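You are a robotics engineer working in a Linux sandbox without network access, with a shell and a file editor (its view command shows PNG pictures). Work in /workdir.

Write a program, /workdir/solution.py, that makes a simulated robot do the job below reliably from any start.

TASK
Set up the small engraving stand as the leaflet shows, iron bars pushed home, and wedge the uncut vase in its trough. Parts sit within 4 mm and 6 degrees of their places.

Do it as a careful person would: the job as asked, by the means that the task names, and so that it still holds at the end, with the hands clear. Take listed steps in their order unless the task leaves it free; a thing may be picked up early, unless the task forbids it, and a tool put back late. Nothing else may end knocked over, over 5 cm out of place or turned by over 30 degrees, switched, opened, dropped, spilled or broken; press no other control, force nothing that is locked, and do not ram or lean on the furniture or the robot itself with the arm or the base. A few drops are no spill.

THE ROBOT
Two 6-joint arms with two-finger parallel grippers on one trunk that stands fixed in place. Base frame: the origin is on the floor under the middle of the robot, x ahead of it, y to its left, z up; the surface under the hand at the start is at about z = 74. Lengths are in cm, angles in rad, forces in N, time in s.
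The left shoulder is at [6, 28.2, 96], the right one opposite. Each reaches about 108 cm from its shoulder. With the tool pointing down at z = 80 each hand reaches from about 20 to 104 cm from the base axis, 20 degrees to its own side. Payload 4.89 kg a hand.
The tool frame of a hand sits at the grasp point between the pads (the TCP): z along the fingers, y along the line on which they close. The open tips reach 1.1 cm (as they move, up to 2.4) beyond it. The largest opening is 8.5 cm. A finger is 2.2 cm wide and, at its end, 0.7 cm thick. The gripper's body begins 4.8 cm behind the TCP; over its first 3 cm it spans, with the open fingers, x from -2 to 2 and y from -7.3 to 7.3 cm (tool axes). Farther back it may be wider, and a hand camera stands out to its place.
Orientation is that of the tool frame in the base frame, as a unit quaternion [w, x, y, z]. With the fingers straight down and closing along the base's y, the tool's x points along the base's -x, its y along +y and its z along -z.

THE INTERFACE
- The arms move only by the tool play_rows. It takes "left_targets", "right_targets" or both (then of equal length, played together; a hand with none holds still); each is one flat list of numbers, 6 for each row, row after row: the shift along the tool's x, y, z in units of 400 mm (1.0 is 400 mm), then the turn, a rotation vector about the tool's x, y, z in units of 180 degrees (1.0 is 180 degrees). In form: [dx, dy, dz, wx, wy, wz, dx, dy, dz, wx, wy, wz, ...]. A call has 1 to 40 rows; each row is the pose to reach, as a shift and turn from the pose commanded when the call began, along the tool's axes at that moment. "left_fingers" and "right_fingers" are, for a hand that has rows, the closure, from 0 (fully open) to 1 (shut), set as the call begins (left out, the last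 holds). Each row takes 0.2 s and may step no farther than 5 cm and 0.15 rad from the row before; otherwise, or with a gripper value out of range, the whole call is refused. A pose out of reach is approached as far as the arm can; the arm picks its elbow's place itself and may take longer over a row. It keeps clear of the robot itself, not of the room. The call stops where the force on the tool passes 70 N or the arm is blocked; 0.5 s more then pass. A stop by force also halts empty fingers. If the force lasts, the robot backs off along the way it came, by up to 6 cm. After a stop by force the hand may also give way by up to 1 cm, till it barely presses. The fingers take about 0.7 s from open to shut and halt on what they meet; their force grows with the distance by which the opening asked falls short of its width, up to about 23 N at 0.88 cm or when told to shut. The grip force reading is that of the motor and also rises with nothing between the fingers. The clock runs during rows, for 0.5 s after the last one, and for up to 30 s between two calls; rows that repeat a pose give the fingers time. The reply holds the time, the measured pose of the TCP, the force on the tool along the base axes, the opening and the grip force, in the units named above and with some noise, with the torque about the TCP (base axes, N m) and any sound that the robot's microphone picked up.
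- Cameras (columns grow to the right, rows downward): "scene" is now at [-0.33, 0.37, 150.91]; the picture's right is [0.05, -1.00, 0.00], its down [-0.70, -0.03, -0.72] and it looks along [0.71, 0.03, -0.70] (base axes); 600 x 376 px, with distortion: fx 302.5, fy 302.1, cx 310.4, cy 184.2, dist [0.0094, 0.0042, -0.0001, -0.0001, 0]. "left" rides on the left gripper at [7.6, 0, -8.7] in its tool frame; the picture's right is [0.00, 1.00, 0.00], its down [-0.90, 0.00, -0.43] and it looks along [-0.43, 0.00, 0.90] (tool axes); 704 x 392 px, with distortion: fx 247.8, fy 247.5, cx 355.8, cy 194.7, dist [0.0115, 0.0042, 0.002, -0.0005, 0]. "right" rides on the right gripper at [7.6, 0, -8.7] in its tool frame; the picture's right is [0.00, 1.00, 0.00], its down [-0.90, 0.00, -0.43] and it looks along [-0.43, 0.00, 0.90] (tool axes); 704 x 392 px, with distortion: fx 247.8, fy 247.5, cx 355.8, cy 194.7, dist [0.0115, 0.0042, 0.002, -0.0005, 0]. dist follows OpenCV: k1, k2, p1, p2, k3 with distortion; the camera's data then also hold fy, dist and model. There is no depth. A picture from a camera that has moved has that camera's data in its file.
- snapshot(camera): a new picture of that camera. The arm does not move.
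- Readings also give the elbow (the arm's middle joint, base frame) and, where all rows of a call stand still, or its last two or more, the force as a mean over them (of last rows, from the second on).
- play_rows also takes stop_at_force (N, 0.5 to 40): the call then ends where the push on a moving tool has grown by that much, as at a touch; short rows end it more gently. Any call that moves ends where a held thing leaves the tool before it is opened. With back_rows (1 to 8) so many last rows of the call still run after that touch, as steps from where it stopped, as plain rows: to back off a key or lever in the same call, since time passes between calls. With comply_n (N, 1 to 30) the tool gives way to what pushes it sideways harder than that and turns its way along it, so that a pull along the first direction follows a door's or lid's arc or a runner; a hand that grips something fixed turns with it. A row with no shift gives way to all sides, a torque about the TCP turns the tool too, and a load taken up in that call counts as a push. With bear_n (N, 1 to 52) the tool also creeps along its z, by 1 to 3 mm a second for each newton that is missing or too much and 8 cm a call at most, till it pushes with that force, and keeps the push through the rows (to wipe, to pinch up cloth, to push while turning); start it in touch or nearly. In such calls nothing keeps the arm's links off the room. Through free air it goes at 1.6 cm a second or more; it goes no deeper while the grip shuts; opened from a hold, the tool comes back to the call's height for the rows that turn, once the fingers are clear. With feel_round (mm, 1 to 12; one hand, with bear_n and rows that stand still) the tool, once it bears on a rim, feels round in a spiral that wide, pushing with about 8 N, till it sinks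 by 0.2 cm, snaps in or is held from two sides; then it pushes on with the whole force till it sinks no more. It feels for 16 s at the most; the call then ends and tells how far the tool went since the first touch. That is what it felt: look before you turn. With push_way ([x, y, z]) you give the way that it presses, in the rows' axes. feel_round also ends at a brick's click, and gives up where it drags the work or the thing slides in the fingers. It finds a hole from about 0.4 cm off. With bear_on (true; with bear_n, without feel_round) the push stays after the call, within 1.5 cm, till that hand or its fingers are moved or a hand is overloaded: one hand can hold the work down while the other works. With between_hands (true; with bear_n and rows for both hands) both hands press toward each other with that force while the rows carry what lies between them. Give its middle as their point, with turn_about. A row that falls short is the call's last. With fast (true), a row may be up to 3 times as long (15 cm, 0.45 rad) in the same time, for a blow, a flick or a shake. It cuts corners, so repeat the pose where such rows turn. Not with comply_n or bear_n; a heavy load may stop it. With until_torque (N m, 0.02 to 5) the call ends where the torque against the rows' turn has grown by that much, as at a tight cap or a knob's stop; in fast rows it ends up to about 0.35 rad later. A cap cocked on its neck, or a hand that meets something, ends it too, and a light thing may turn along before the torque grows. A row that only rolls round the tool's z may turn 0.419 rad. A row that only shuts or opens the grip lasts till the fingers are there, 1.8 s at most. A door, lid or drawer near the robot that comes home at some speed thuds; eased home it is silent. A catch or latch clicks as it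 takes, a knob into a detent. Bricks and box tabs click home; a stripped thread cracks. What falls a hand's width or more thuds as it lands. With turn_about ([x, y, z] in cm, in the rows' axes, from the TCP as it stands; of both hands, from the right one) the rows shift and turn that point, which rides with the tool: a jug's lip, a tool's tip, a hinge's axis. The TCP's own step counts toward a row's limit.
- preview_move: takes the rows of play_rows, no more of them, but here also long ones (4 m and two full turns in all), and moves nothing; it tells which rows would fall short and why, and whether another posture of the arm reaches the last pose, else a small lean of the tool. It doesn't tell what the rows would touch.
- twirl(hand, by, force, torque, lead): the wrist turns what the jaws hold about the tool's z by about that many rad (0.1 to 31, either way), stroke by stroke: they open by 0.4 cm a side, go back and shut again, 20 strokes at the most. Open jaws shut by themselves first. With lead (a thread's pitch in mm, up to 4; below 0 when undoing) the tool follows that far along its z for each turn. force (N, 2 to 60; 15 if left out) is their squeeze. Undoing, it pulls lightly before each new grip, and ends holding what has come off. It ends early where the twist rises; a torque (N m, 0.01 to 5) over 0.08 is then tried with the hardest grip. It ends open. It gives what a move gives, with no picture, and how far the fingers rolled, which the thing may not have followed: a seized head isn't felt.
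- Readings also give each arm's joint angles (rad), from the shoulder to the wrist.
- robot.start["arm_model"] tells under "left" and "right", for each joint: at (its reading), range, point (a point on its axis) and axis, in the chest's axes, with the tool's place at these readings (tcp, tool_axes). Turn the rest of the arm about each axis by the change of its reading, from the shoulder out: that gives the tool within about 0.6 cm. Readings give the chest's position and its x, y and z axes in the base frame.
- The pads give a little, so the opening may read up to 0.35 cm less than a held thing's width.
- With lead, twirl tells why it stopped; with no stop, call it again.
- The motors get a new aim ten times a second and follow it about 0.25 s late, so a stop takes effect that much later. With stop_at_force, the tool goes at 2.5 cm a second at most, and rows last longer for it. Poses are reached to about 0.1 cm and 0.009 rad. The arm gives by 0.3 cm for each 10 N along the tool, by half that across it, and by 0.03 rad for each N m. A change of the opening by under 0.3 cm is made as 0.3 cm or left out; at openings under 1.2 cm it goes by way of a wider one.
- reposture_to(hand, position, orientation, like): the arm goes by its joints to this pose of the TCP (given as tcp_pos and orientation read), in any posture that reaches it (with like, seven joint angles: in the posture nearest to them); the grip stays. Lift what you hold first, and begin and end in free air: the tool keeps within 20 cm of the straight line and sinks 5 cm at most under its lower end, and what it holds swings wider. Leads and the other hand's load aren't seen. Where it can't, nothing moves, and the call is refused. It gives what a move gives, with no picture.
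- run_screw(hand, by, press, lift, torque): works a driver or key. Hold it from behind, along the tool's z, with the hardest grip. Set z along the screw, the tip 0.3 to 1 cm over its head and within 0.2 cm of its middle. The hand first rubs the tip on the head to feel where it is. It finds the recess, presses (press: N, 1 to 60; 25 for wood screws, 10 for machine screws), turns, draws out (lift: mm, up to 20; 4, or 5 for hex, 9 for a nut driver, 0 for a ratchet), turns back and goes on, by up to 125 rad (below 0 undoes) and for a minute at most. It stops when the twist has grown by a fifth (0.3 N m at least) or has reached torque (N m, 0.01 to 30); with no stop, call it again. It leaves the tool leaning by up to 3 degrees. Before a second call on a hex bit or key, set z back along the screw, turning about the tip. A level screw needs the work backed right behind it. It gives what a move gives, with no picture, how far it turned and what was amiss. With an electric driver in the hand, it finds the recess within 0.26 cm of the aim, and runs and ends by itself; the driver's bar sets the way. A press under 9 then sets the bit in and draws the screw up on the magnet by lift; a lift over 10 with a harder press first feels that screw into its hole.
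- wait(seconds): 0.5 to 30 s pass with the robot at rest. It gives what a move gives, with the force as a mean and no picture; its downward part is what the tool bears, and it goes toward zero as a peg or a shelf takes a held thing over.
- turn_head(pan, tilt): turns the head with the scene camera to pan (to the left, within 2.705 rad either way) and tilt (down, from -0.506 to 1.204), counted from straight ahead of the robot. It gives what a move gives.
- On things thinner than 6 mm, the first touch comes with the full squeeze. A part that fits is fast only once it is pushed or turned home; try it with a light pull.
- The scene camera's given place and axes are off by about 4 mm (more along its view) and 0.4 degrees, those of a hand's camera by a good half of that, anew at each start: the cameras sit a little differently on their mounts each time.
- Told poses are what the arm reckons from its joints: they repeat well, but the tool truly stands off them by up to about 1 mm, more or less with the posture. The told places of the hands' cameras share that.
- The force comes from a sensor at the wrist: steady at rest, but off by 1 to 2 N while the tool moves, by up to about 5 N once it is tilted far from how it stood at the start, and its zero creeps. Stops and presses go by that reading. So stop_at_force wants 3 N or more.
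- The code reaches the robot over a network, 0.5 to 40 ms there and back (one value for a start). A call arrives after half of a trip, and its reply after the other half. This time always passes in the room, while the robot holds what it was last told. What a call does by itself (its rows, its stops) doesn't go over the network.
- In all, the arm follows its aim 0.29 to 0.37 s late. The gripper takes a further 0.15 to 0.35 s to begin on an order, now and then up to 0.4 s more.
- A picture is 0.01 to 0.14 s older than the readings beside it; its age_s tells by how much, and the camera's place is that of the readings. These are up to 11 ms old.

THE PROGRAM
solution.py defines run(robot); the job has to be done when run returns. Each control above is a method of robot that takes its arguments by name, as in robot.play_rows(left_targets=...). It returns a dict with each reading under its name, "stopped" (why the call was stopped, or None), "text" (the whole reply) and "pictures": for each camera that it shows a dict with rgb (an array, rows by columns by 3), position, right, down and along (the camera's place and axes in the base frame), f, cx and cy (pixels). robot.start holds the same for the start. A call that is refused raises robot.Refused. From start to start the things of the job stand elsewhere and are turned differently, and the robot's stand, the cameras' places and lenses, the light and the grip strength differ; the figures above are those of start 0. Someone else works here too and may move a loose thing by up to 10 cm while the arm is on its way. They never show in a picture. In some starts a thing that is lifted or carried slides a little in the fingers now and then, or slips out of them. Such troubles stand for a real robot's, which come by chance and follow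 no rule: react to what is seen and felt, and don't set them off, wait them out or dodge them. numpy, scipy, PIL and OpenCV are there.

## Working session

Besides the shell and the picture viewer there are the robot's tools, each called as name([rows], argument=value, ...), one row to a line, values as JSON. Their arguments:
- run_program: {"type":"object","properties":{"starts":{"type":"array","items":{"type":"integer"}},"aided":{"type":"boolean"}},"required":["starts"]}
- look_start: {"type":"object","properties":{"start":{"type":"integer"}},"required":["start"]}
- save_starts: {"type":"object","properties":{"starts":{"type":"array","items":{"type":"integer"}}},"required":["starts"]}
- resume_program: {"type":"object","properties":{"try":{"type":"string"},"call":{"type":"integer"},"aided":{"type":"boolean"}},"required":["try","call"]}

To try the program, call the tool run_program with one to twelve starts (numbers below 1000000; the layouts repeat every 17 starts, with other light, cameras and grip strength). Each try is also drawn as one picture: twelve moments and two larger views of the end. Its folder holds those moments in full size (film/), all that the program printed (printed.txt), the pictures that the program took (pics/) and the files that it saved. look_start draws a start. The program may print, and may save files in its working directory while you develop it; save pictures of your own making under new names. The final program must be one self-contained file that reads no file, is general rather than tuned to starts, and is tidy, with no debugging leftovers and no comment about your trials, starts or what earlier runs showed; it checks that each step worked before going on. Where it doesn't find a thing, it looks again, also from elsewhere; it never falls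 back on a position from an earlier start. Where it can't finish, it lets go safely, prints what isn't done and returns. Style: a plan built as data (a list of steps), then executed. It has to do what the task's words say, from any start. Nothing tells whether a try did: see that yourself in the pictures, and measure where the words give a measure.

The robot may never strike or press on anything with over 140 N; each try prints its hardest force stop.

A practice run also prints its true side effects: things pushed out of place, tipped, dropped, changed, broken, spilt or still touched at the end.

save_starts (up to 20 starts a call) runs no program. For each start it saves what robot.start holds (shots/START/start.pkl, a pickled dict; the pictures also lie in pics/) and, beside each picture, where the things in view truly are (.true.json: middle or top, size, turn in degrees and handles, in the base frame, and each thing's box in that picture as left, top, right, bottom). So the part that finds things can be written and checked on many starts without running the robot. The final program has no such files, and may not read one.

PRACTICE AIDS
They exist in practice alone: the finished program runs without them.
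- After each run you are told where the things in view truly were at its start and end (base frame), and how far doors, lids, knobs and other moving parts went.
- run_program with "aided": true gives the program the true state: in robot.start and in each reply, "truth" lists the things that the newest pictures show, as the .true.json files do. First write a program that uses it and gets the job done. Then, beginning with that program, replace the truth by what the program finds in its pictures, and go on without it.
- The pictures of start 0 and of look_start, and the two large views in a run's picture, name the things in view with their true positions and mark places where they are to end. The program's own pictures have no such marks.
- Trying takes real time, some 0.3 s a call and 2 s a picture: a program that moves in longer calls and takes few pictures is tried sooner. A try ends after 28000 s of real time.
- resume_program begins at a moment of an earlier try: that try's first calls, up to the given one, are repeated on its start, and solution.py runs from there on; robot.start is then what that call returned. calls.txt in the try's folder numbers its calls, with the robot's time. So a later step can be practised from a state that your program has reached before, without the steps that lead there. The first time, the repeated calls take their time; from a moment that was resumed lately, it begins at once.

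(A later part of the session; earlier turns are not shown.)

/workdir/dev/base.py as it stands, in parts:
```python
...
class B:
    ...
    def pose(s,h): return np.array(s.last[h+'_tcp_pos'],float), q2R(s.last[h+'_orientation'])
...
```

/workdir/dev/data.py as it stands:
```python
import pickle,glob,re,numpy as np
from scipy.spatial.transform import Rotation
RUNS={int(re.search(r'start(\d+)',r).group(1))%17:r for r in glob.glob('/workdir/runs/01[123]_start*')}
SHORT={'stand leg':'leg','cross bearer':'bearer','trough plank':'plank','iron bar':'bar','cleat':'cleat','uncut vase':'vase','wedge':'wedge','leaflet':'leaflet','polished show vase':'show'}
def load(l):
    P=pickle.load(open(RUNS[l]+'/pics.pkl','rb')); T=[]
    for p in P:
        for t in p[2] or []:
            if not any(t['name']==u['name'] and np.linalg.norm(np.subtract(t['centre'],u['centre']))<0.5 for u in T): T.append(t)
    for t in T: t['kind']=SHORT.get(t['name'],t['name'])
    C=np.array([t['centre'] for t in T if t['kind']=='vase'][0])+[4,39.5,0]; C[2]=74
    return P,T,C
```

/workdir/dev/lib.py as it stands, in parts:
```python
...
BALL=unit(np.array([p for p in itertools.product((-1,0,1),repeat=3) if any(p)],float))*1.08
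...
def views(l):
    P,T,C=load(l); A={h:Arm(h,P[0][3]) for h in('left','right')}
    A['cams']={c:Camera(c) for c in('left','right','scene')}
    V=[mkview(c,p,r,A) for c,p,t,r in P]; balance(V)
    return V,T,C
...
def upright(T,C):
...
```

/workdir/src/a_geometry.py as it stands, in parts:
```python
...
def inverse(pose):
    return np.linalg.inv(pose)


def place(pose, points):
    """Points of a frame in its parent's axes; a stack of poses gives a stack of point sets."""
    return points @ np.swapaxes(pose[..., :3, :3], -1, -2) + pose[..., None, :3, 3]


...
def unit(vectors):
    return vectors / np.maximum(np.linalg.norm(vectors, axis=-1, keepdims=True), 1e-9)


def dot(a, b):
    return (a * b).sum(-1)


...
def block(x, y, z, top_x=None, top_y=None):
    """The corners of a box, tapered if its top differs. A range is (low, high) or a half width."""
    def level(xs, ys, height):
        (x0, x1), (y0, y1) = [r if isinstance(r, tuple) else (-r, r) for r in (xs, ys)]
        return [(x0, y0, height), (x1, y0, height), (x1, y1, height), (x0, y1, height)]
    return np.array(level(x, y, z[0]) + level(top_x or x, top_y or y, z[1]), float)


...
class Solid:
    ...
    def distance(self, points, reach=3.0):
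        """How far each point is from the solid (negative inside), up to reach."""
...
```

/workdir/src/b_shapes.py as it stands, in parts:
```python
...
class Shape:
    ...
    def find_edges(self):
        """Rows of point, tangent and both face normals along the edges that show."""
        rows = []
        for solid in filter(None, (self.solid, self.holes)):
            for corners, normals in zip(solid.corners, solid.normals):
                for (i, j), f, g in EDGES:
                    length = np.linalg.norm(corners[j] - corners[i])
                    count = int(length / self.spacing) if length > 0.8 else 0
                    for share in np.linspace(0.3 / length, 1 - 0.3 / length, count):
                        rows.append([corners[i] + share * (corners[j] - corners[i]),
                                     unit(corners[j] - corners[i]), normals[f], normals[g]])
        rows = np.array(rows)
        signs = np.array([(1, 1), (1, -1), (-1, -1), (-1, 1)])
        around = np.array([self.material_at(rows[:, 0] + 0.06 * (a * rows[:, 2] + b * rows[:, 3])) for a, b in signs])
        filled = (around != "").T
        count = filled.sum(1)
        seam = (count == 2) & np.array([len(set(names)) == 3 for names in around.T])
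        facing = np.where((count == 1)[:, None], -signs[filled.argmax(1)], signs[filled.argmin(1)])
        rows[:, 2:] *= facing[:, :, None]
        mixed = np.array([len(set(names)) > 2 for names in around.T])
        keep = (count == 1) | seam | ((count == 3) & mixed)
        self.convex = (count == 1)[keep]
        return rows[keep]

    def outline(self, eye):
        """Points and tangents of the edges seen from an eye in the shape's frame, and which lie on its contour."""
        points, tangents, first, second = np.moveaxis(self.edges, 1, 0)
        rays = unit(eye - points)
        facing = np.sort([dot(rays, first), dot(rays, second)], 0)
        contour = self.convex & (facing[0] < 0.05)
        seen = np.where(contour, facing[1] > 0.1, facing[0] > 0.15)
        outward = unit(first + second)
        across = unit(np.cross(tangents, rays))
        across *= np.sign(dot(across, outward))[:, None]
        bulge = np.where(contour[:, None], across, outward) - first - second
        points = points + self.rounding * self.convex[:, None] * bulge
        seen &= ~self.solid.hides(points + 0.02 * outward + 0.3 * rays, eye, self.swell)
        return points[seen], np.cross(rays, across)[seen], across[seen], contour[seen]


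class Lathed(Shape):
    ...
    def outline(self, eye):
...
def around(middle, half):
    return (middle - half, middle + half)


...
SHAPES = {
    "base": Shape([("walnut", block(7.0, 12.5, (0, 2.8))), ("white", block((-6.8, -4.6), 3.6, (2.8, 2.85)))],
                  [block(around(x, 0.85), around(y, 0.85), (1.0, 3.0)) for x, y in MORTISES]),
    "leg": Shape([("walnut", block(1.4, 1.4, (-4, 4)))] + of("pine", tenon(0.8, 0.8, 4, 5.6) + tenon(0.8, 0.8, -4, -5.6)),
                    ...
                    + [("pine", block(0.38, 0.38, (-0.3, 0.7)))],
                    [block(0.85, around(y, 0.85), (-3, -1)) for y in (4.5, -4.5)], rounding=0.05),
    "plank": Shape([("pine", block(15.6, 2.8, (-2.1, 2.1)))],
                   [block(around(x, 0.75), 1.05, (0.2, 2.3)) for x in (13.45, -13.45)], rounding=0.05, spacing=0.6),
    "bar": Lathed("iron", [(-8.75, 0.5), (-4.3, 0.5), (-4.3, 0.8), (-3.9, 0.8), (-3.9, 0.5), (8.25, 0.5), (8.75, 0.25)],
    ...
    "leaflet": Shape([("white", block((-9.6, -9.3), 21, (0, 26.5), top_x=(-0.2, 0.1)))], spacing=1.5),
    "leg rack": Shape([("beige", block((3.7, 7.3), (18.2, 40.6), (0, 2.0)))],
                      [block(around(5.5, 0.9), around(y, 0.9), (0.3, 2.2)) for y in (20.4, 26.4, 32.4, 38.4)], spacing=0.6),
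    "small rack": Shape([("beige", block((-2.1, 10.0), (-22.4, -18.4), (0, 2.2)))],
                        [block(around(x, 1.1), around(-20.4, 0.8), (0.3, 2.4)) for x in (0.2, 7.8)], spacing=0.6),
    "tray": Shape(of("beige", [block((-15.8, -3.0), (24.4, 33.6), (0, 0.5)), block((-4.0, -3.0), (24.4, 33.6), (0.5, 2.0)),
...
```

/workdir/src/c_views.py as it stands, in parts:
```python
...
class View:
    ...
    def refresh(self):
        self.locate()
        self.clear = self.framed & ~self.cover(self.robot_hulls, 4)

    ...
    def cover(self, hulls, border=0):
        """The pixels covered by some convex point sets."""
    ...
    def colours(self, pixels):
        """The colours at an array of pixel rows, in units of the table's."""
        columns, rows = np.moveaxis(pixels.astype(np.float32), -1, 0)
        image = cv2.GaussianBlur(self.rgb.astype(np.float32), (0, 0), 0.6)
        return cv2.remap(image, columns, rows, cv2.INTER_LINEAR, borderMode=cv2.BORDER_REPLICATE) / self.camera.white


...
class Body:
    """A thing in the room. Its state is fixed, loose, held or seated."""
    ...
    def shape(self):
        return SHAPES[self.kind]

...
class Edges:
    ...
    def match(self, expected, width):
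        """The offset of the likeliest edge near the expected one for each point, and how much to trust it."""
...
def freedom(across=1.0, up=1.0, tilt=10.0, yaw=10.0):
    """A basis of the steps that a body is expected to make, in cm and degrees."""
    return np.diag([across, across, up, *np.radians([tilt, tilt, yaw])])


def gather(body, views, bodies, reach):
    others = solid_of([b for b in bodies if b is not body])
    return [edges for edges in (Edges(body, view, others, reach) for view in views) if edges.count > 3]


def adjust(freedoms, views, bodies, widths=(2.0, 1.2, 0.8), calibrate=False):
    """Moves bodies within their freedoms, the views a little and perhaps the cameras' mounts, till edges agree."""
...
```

```bash
cd /workdir; cat > dev/dims.py <<'E'
exec(open('/workdir/dev/lib.py').read())
from collections import defaultdict
rows=defaultdict(list); lat=defaultdict(list); CAL={}
for l in range(17):
    V,T,C=views(l); V=V[4:]; B=[Body(k,p) for k,p in upright(T,C)]
    F={b:freedom(.02,.02,.1,.3) for b in B if b.kind in('base','leg','bearer','plank','cleat')}
    adjust(F,V,B,(4,3,2,1.2,.8),True)
    CAL[l]=([v.slip for v in V],{v.camera.name:v.camera.mount for v in V})
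    for v in V: v.refresh()
    for b in B:
        if b.kind=='wedge': continue
        if b.kind=='bar': adjust({b:freedom(.03,.05,2,.5)},V,B,(1.2,.8))
        for e in gather(b,V,B,.6):
            f,w=e.match(np.zeros(e.count),1.5); p=place(inverse(b.pose),e.points); g=e.slope@b.pose[:3,:3]
            if isinstance(b.shape,Lathed):
                rad=unit(p*[1,1,0]); s=np.linalg.norm(g,axis=1)
                for i in range(e.count): lat[b.kind,round(p[i,2],1),round(np.hypot(*p[i,:2]),2)].append((f[i]*w[i],dot(g[i],rad[i])*w[i],g[i,2]*w[i],w[i]))
                continue
            E=b.shape.edges; j=np.linalg.norm(p[:,None]-E[None,:,0],axis=2).argmin(1)
            for i in range(e.count):
                P,_,n1,n2=E[j[i]]; key=lambda n:(tuple(np.round(n,1)+0),round(P@n,2))
                rows[b.kind].append((key(n1),g[i]@n1,key(n2),g[i]@n2,f[i],w[i]))
import pickle; pickle.dump(CAL,open('/workdir/dev/cal.pkl','wb'))
for k,R in rows.items():
    keys=sorted({r[0] for r in R}|{r[2] for r in R}); ix={q:i for i,q in enumerate(keys)}
    A=np.zeros((len(R),len(keys)));y=np.array([r[4] for r in R]);w=np.array([r[5] for r in R])
    for i,r in enumerate(R): A[i,ix[r[0]]]+=r[1];A[i,ix[r[2]]]+=r[3]
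    x=np.zeros(len(keys))
    for _ in range(5):
        ww=w/(1+(y-A@x)**2); N=(A.T*ww)@A; x=np.linalg.solve(N+10*np.eye(len(keys)),(A.T*ww)@y)
    def nm(q):
        n=np.array(q[0]);a=np.abs(n).argmax(); return ('+' if n[a]>0 else '-')+'xyz'[a]+('' if abs(n[a])==1 else '~')+'@%.2f'%(q[1]*np.sign(n[a]))
    print(k,' '.join('%s:%+.2f'%(nm(q),x[i]) for i,q in enumerate(keys) if N[i,i]>1500))
for kind in('bar','vase'):
    o=[]
    for (k,z,r),v in sorted(lat.items()):
        v=np.array(v)
        if k!=kind or len(v)<30: continue
        x=np.linalg.solve(v[:,1:3].T@v[:,1:3]+10*np.eye(2),v[:,1:3].T@v[:,0]); o.append('%.1f:%.2f%+.2f'%(z,r,x[0])+('(dz%+.2f)'%x[1] if abs(x[1])>.04 else ''))
    print(kind,' '.join(o))
E
python3 dev/dims.py
```

```text
base -x@-7.00:-0.01 -y@-12.50:+0.00 -z@-0.00:-0.14 +z@2.80:-0.03 +y@12.50:+0.01 +x@7.00:-0.01
leg rack -x@3.70:-0.02 -y@18.20:+0.07 -z@-0.00:-0.04 +z@2.00:-0.08 +y@40.60:-0.23 +x@7.30:+0.02
small rack -x@-2.10:+0.08 -y@-22.40:+0.10 -z@-0.00:-0.20 +z@2.20:-0.02 +y@-18.40:-0.15 +x@10.00:+0.14
tray -x@-4.00:-0.01 -x@-15.80:-0.04 -y@24.40:+0.08 -z@-0.00:-0.01 +z@0.50:+0.00 +z@2.00:-0.21 +y@33.60:+0.17 +x@-14.80:+0.10 +x@-3.00:+0.03
cradle -y@-42.80:-0.04 -z@-0.00:+0.12 +z@0.50:+0.12 +z@2.20:-0.02 +y@-36.20:-0.01 +x@8.50:-0.01
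leg -x@-0.80:+0.02 -x@-1.40:-0.04 -x~@-4.35:+0.15 -y@-0.80:+0.02 -y@-1.40:-0.03 -y~@-4.35:+0.14 -z@-4.00:-0.02 -z@-5.35:-0.01 +z@4.00:-0.02 +z@5.35:+0.04 +z@5.60:-0.01 +y~@4.35:+0.14 +y@0.80:+0.02 +y@1.40:-0.03 +x~@4.35:+0.15 +x@0.80:+0.02 +x@1.40:-0.04
bearer -x@-0.38:-0.03 -x@-1.60:-0.01 -y@2.90:+0.02 -y@-0.38:-0.04 -y@-6.20:-0.01 -y~@0.35:+0.09 -z@-2.70:-0.06 +z@-0.30:-0.06 +z@2.40:-0.06 +z@2.70:-0.02 +y~@-0.35:+0.08 +y@-2.90:+0.02 +y@0.38:-0.03 +y@6.20:-0.01 +x@0.38:-0.01 +x@1.60:-0.01
plank -x@-15.60:+0.00 -y@-2.80:+0.03 -z@-2.10:-0.06 +z@2.10:-0.02 +y@2.80:+0.03 +x@15.60:+0.01
cleat -x@-0.70:+0.00 -x@-1.20:-0.02 -y@-1.00:-0.01 -y@-2.40:-0.04 -z@-1.50:-0.06 -z@-3.05:+0.02 +z@3.30:-0.04 +y@1.00:+0.02 +y@2.40:-0.03 +x@0.70:+0.01 +x@1.20:-0.03
leaflet -x~@-9.05:-0.04 -y@-21.00:-0.00 -z@-0.00:-0.12 +z@26.50:-0.02 +y@21.00:-0.00 +x~@-8.76:+0.05
bar -8.8:0.50-0.06 -8.7:0.50-0.06 -8.5:0.50+0.01 -8.0:0.50+0.02 -7.5:0.50+0.03 -7.0:0.50+0.04 -6.5:0.50+0.04 -6.0:0.50+0.04 -5.5:0.50+0.03 -5.0:0.50+0.03 -4.5:0.50+0.04 -4.3:0.80-0.01 -4.1:0.80-0.02 -3.9:0.80-0.04(dz-0.08) -3.7:0.50+0.05 -3.2:0.50+0.04 -2.8:0.50+0.04 -2.3:0.50+0.04 -1.9:0.50+0.03 -1.4:0.50+0.04 -1.0:0.50+0.04 -0.5:0.50+0.04 -0.1:0.50+0.04 0.4:0.50+0.04 0.8:0.50+0.03 1.3:0.50+0.04 1.7:0.50+0.04 2.2:0.50+0.04 2.6:0.50+0.03 3.1:0.50+0.03 3.5:0.50+0.03 4.0:0.50+0.03 4.4:0.50+0.03 4.9:0.50+0.04 5.3:0.50+0.04 5.8:0.50+0.03 6.2:0.50+0.02 6.7:0.50+0.02 7.1:0.50+0.02 7.6:0.50+0.02 8.0:0.50+0.01 8.5:0.37+0.01 8.5:0.38+0.01 8.7:0.25-0.01 8.8:0.25-0.01
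vase -12.1:2.85-0.07 -12.0:2.85-0.07 -11.8:2.85-0.04 -11.3:2.68-0.08(dz-0.05) -11.2:2.68-0.09(dz-0.06) -10.8:2.35-0.02 -10.3:2.02-0.02 -10.2:2.02-0.02 -9.8:1.87-0.02 -9.3:1.91-0.04 -8.8:1.95-0.05 -8.4:1.99-0.06 -7.9:2.03-0.06 -7.5:2.07-0.06 -7.0:2.11-0.06 -6.5:2.15-0.06 -6.1:2.19-0.06 -5.6:2.23-0.05 -5.2:2.27-0.06 -4.7:2.31-0.06 -4.2:2.35-0.06 -3.8:2.40-0.06 -3.3:2.44-0.06 -2.8:2.48-0.06 -2.4:2.52-0.05 -1.9:2.56-0.05 -1.5:2.60-0.04 -1.0:2.64-0.05 -0.5:2.68-0.05 -0.1:2.72-0.05 0.4:2.76-0.04 0.8:2.80-0.04 1.3:2.84-0.04 1.8:2.88-0.04 2.2:2.81-0.02 2.7:2.64-0.00 3.2:2.46-0.03 3.7:2.29-0.05 4.2:2.04-0.01 4.7:1.72-0.04 4.7:1.73-0.05 5.2:1.41-0.01 5.8:1.25+0.01 6.2:1.24+0.00 6.3:1.24-0.00 6.8:1.23+0.01 7.2:1.22-0.01 7.2:1.23-0.02 7.3:1.22+0.02 7.3:1.23+0.02 7.8:1.22+0.04 8.2:1.21-0.01 8.3:1.21-0.01 8.8:1.20-0.01 9.3:1.35-0.06 9.8:1.64+0.01 10.3:1.93-0.03 10.8:2.22+0.02 11.3:2.51+0.00 11.8:2.80+0.02 12.0:2.95-0.12 12.1:2.95-0.11
```

View /workdir/pics/a.png

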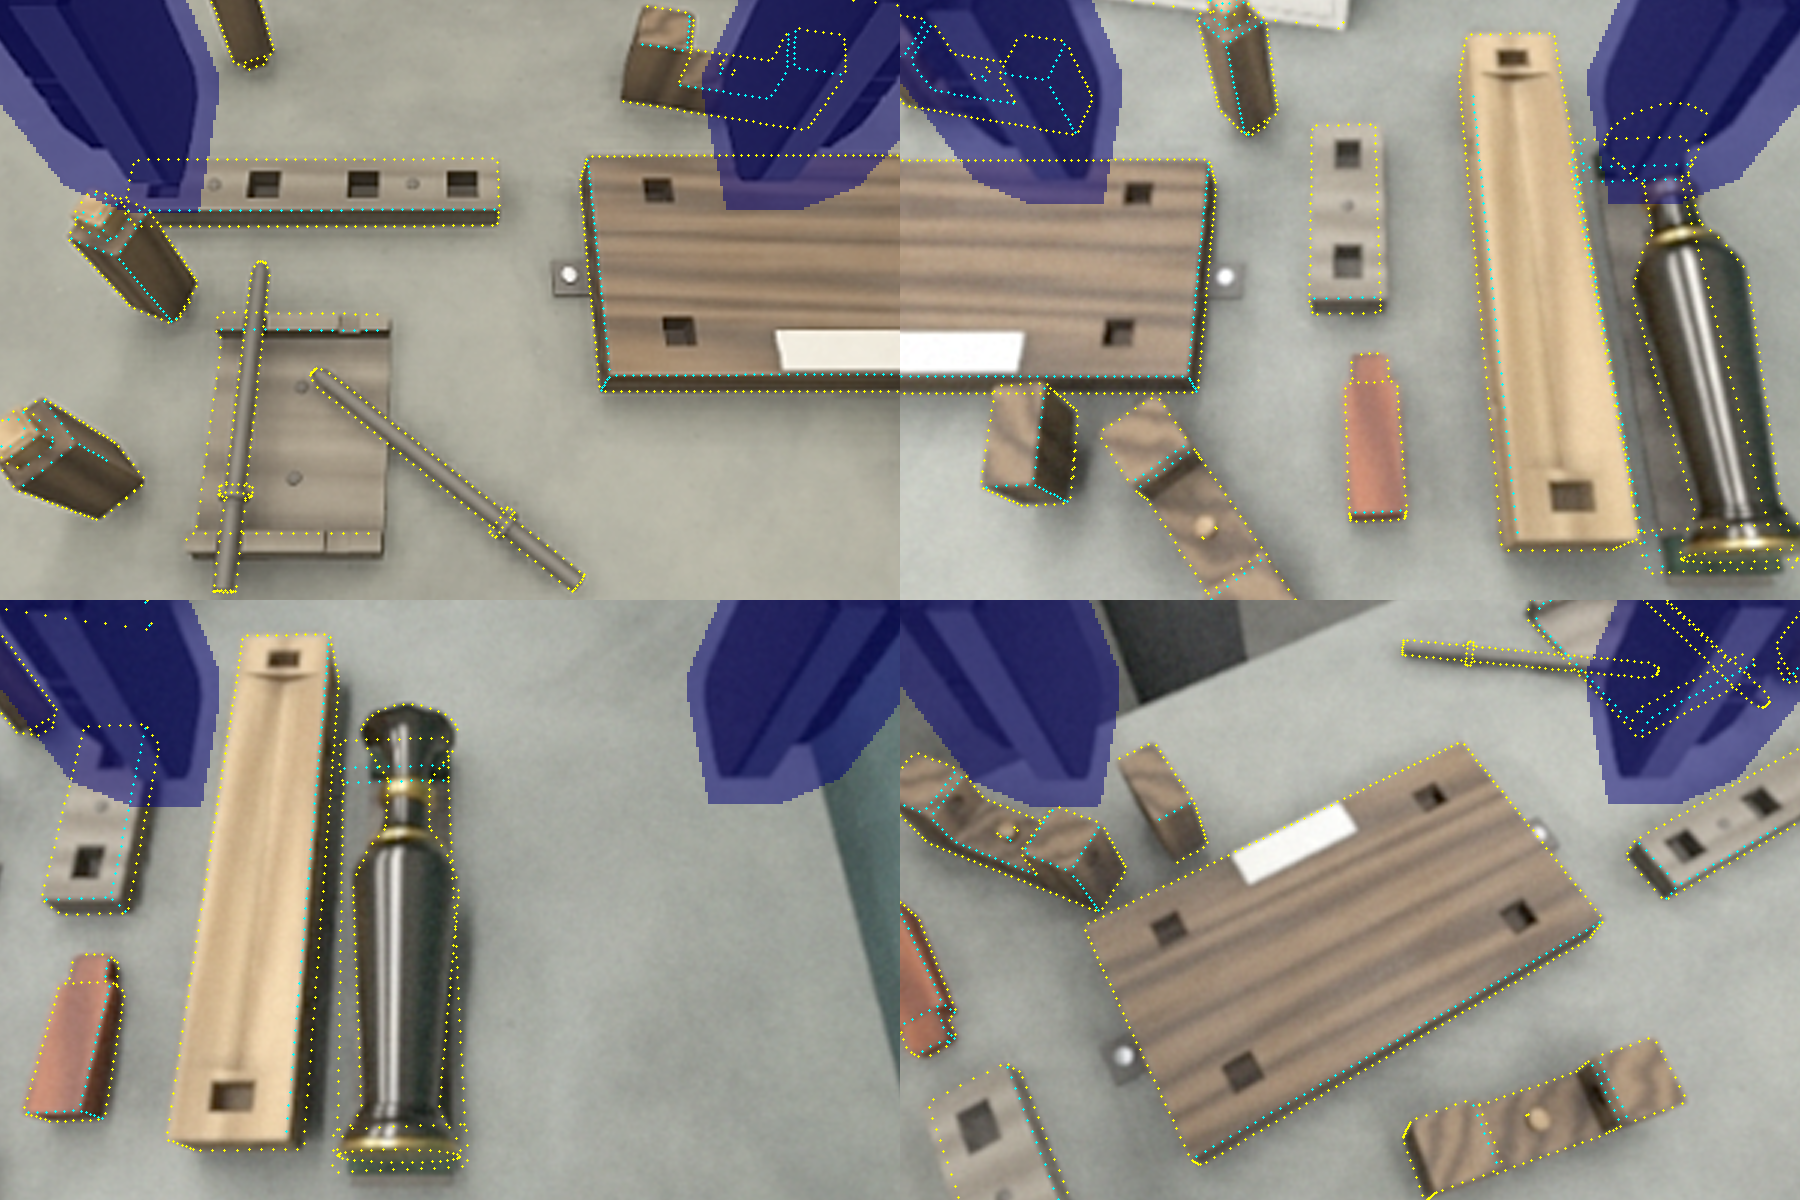

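```bash
cd /workdir && python3 - <<'E'
s=open('src/b_shapes.py').read()
old=s[s.index("        filled = (around != \"\").T"):s.index("    def outline(self, eye):")]
new='''        filled = (around != "").T
        count, mixed = filled.sum(1), np.array([len(set(names)) > 2 for names in around.T])
        facing = np.where((count == 1)[:, None], -signs[filled.argmax(1)], signs[filled.argmin(1)])
        surface = unit(((-filled.astype(int) @ signs)[:, :, None] * rows[:, 2:]).sum(1))
        rows[:, 2:] = np.where((count == 2)[:, None, None], surface[:, None], rows[:, 2:] * facing[:, :, None])
        keep = (count == 1) | ((count < 4) & mixed)
        self.convex = (count == 1)[keep]
        return rows[keep]

'''
s=s.replace(old,new)
s=s.replace('block((-6.8, -4.6), 3.6, (2.8, 2.85))','block((-6.8, -4.6), 3.6, (2.6, 2.8))').replace('(1.0, 3.0)) for','(1.0, 2.8)) for').replace('(-3, -1)) for','(-2.7, -1)) for').replace('(0.2, 2.3)) for','(0.2, 2.1)) for')
s=s.replace('block((3.7, 7.3), (18.2, 40.6), (0, 2.0))','block((3.7, 7.3), (18.0, 40.0), (0, 1.9))').replace('(0.3, 2.2)) for y in (20.4, 26.4, 32.4, 38.4)','(0.3, 1.9)) for y in (20, 26, 32, 38)')
s=s.replace('block((-2.1, 10.0), (-22.4, -18.4), (0, 2.2))','block((-2.2, 10.0), (-22.8, -18.8), (0, 1.8))').replace('around(-20.4, 0.8), (0.3, 2.4)','around(-20.8, 0.8), (0.3, 1.8)')
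s=s.replace("        contour = self.convex & (facing[0] < 0.05)\n","        contour = self.convex & (facing[0] < 0.05) & ~self.rims\n")
s=s.replace("        seen = np.where(contour, facing[1] > 0.1, facing[0] > 0.15)\n","        seen = np.where(contour | self.rims, facing[1] > 0.1, facing[0] > 0.15)\n")
s=s.replace("        self.convex = (count == 1)[keep]\n","        self.convex = (count == 1)[keep]\n        self.rims = self.holes.distance(rows[keep, 0]) < 0.01 if self.holes else np.zeros(keep.sum(), bool)\n")
open('src/b_shapes.py','w').write(s)
s=open('dev/dims.py').read()
s=s.replace("        if b.kind=='wedge': continue\n","        if b.kind in('wedge','vase','bar','leg','bearer','cleat','leaflet'): continue\n").replace("N[i,i]>1500","N[i,i]>800")
open('dev/dims.py','w').write(s)
E
python3 dev/dims.py; cat > /tmp/t.py <<'E'
exec(open('dev/lib.py').read())
import pickle; CAL=pickle.load(open('dev/cal.pkl','rb'))
from collections import defaultdict
S=defaultdict(list); rng=np.random.default_rng(0)
for l in range(17):
    V,T,C=views(l); V=V[4:]; B=[Body(k,p) for k,p in upright(T,C)]
    for v,s in zip(V,CAL[l][0]): v.slip=s; v.camera.mount=CAL[l][1][v.camera.name]; v.refresh()
    odd=[np.array(t['centre'])+7*BALL for t in T if t['kind'] in('leg','cleat') and t['tilt']!=0]
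    for v in V:
        lab=np.zeros(v.size[::-1],np.uint8); names=['','table']
        lab[v.cover([block((C[0]-20,C[0]+30),(C[1]-60,C[1]+55),(74,74.01))])]=1
        pcs=[(b.kind+':'+m,c) for b in B for m,c in zip(b.shape.materials,b.corners)]
        for n,c in sorted(pcs,key=lambda p:-np.linalg.norm(p[1].mean(0)-v.eye)-(100 if p[0] in('base:walnut','tray:beige','cradle:beige') else 50 if p[0]=='base:white' else 0)):
            if n not in names: names.append(n)
            lab[v.cover([c])]=names.index(n)
        lab[~v.clear|v.cover(odd)|v.cover([place(b.pose,block(10,21,(0,26))) for b in B if b.kind=='leaflet'])&(lab==1)]=0
        for i,n in enumerate(names[1:],1):
            k=3 if 'iron' in n or 'leg:pine' in n else 5
            r,c=np.nonzero(cv2.erode((lab==i).astype(np.uint8),np.ones((k,k),np.uint8)))
            if len(r): j=rng.integers(len(r),size=min(len(r),60 if n!='table' else 300)); S[n].append(np.c_[v.colours(np.c_[c[j],r[j]][None])[0],[l]*len(j)])
S={k:np.concatenate(v) for k,v in S.items()}; pickle.dump(S,open('dev/colours.pkl','wb'))
im=np.full((800,1600,3),255,np.uint8)
col={'table':(0,160,0),'leg:walnut':(0,60,120),'bearer:walnut':(0,90,160),'base:walnut':(60,60,60),'leg:pine':(0,200,255),'plank:pine':(0,160,255),'wedge:red':(0,0,255),'bar:iron':(255,0,0),'vase:black':(0,0,0),'leaflet:white':(255,200,200),'tray:beige':(255,0,255),'leg rack:beige':(200,0,200)}
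for n,s in S.items():
    g=np.log(s[:,:3]+.1); f=np.c_[g.mean(1),g[:,0]-g[:,1],g[:,1]-g[:,2]]
    print('%-16s'%n,len(s),*[np.percentile(f[:,i],[5,25,50,75,95]) for i in range(3)])
    if n in col:
        for q in f[rng.integers(len(f),size=1500)]:
            cv2.circle(im,(int(150+q[1]*800),int(200-q[0]*320)),1,col[n],-1); cv2.circle(im,(int(950+q[1]*800),int(600-q[2]*1000)),1,col[n],-1)
cv2.imwrite('pics/a.png',im)
E
python3 /tmp/t.py
```

```text
base -x@5.35:+0.04 -x@-3.65:+0.01 -x@-7.00:-0.01 -y@9.35:+0.01 -y@-7.65:+0.02 -y@-12.50:+0.00 -z@-0.00:-0.13 +z@2.80:-0.01 +y@-9.35:+0.05 +y@7.65:+0.05 +y@12.50:+0.00 +x@-5.35:+0.04 +x@3.65:+0.05 +x@7.00:-0.01
leg rack -x@6.40:-0.02 -x@3.70:-0.01 -y@38.90:-0.07 -y@32.90:-0.06 -y@26.90:-0.05 -y@20.90:-0.04 -y@18.00:+0.12 -z@-0.00:-0.07 +z@1.90:+0.03 +y@19.10:+0.03 +y@25.10:+0.03 +y@31.10:+0.04 +y@37.10:+0.05 +y@40.00:+0.21 +x@4.60:+0.01 +x@7.30:+0.01
small rack -x@8.90:-0.02 -x@1.30:-0.02 -x@-2.20:-0.01 -y@-20.00:+0.16 -y@-22.80:+0.03 -z@-0.00:-0.07 +z@1.80:+0.29 +y@-21.60:-0.15 +y@-18.80:+0.00 +x@-0.90:+0.01 +x@6.70:+0.00 +x@10.00:+0.15
tray -x@-4.00:-0.01 -x@-15.80:-0.04 -y@24.40:+0.08 -z@-0.00:-0.01 +z@0.50:+0.00 +z@2.00:-0.21 +y@33.60:+0.17 +x@-14.80:+0.10 +x@-3.00:+0.03
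cradle -x@6.50:-0.01 -x@-16.50:+0.01 -y@-42.80:-0.04 -z@-0.00:+0.12 +z@0.50:+0.13 +z@2.20:-0.02 +y@-36.20:-0.01 +x@8.50:-0.01
plank -x@14.20:-0.08 -x@-12.70:+0.20 -x@-15.60:+0.00 -y@1.05:+0.04 -y@-2.80:+0.03 -z@-2.10:-0.06 +z@2.10:-0.02 +y@-1.05:+0.06 +y@2.80:+0.03 +x@-14.20:-0.07 +x@12.70:+0.23 +x@15.60:+0.01
bar 
vase 
table            76500 [-0.21 -0.02  0.07  0.14  0.24] [-0.01 -0.01 -0.    0.    0.01] [-0.01 -0.    0.    0.01  0.02]
base:walnut      15300 [-0.84 -0.33 -0.23 -0.14 -0.04] [0.15 0.17 0.18 0.19 0.2 ] [0.08 0.11 0.13 0.15 0.17]
tray:beige       10829 [-0.58 -0.21 -0.05  0.05  0.16] [0.06 0.07 0.08 0.08 0.09] [0.03 0.04 0.05 0.06 0.07]
base:white       15000 [0.4  0.47 0.53 0.58 0.63] [-0.03 -0.    0.02  0.03  0.05] [-0.1  -0.07 -0.04 -0.02 -0.01]
small rack:beige 13425 [-0.94 -0.56 -0.11  0.02  0.14] [0.06 0.07 0.08 0.08 0.1 ] [0.03 0.05 0.06 0.07 0.09]
wedge:red        11752 [-1.16 -0.52 -0.31 -0.2  -0.03] [0.02 0.4  0.44 0.48 0.53] [0.01 0.11 0.15 0.2  0.26]
bearer:walnut    13020 [-1.2  -0.82 -0.45 -0.25 -0.07] [0.14 0.17 0.18 0.19 0.21] [0.09 0.13 0.15 0.17 0.2 ]
leaflet:white    15206 [-0.72 -0.02  0.29  0.37  0.45] [0.02 0.03 0.03 0.05 0.17] [-0.02 -0.01 -0.01  0.01  0.13]
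bearer:pine      2250 [-0.67 -0.12  0.03  0.11  0.2 ] [0.17 0.19 0.2  0.21 0.24] [0.18 0.2  0.22 0.23 0.29]
cleat:walnut     9526 [-1.11 -0.84 -0.49 -0.22 -0.06] [0.15 0.17 0.18 0.19 0.2 ] [0.1  0.13 0.15 0.17 0.21]
leg:pine         13066 [-1.01 -0.57 -0.12  0.12  0.27] [0.14 0.18 0.2  0.21 0.24] [0.18 0.22 0.25 0.27 0.32]
leg:walnut       13775 [-1.19 -1.02 -0.88 -0.73 -0.45] [0.13 0.16 0.17 0.18 0.2 ] [0.1  0.14 0.17 0.19 0.23]
leg rack:beige   12784 [-1.16 -0.62 -0.11  0.    0.11] [0.06 0.07 0.08 0.08 0.1 ] [0.03 0.04 0.05 0.07 0.12]
bar:iron         11935 [-0.83 -0.5  -0.3  -0.17 -0.04] [0.01 0.03 0.04 0.05 0.06] [-0.01 -0.    0.    0.02  0.05]
cradle:beige     10641 [-1.17 -0.71 -0.43 -0.26 -0.09] [-0.01  0.04  0.07  0.08  0.09] [0.   0.03 0.04 0.05 0.09]
vase:black       10655 [-1.54 -1.26 -1.08 -0.8   0.06] [-0.12 -0.    0.05  0.1   0.19] [-0.    0.05  0.09  0.17  0.4 ]
plank:pine       11897 [-0.68 -0.25  0.03  0.14  0.27] [0.16 0.18 0.2  0.21 0.23] [0.2  0.23 0.25 0.26 0.29]
cradle:black     8073 [-1.35 -1.07 -0.87 -0.51 -0.15] [-0.23 -0.17 -0.05  0.    0.04] [0.   0.04 0.09 0.13 0.17]
```

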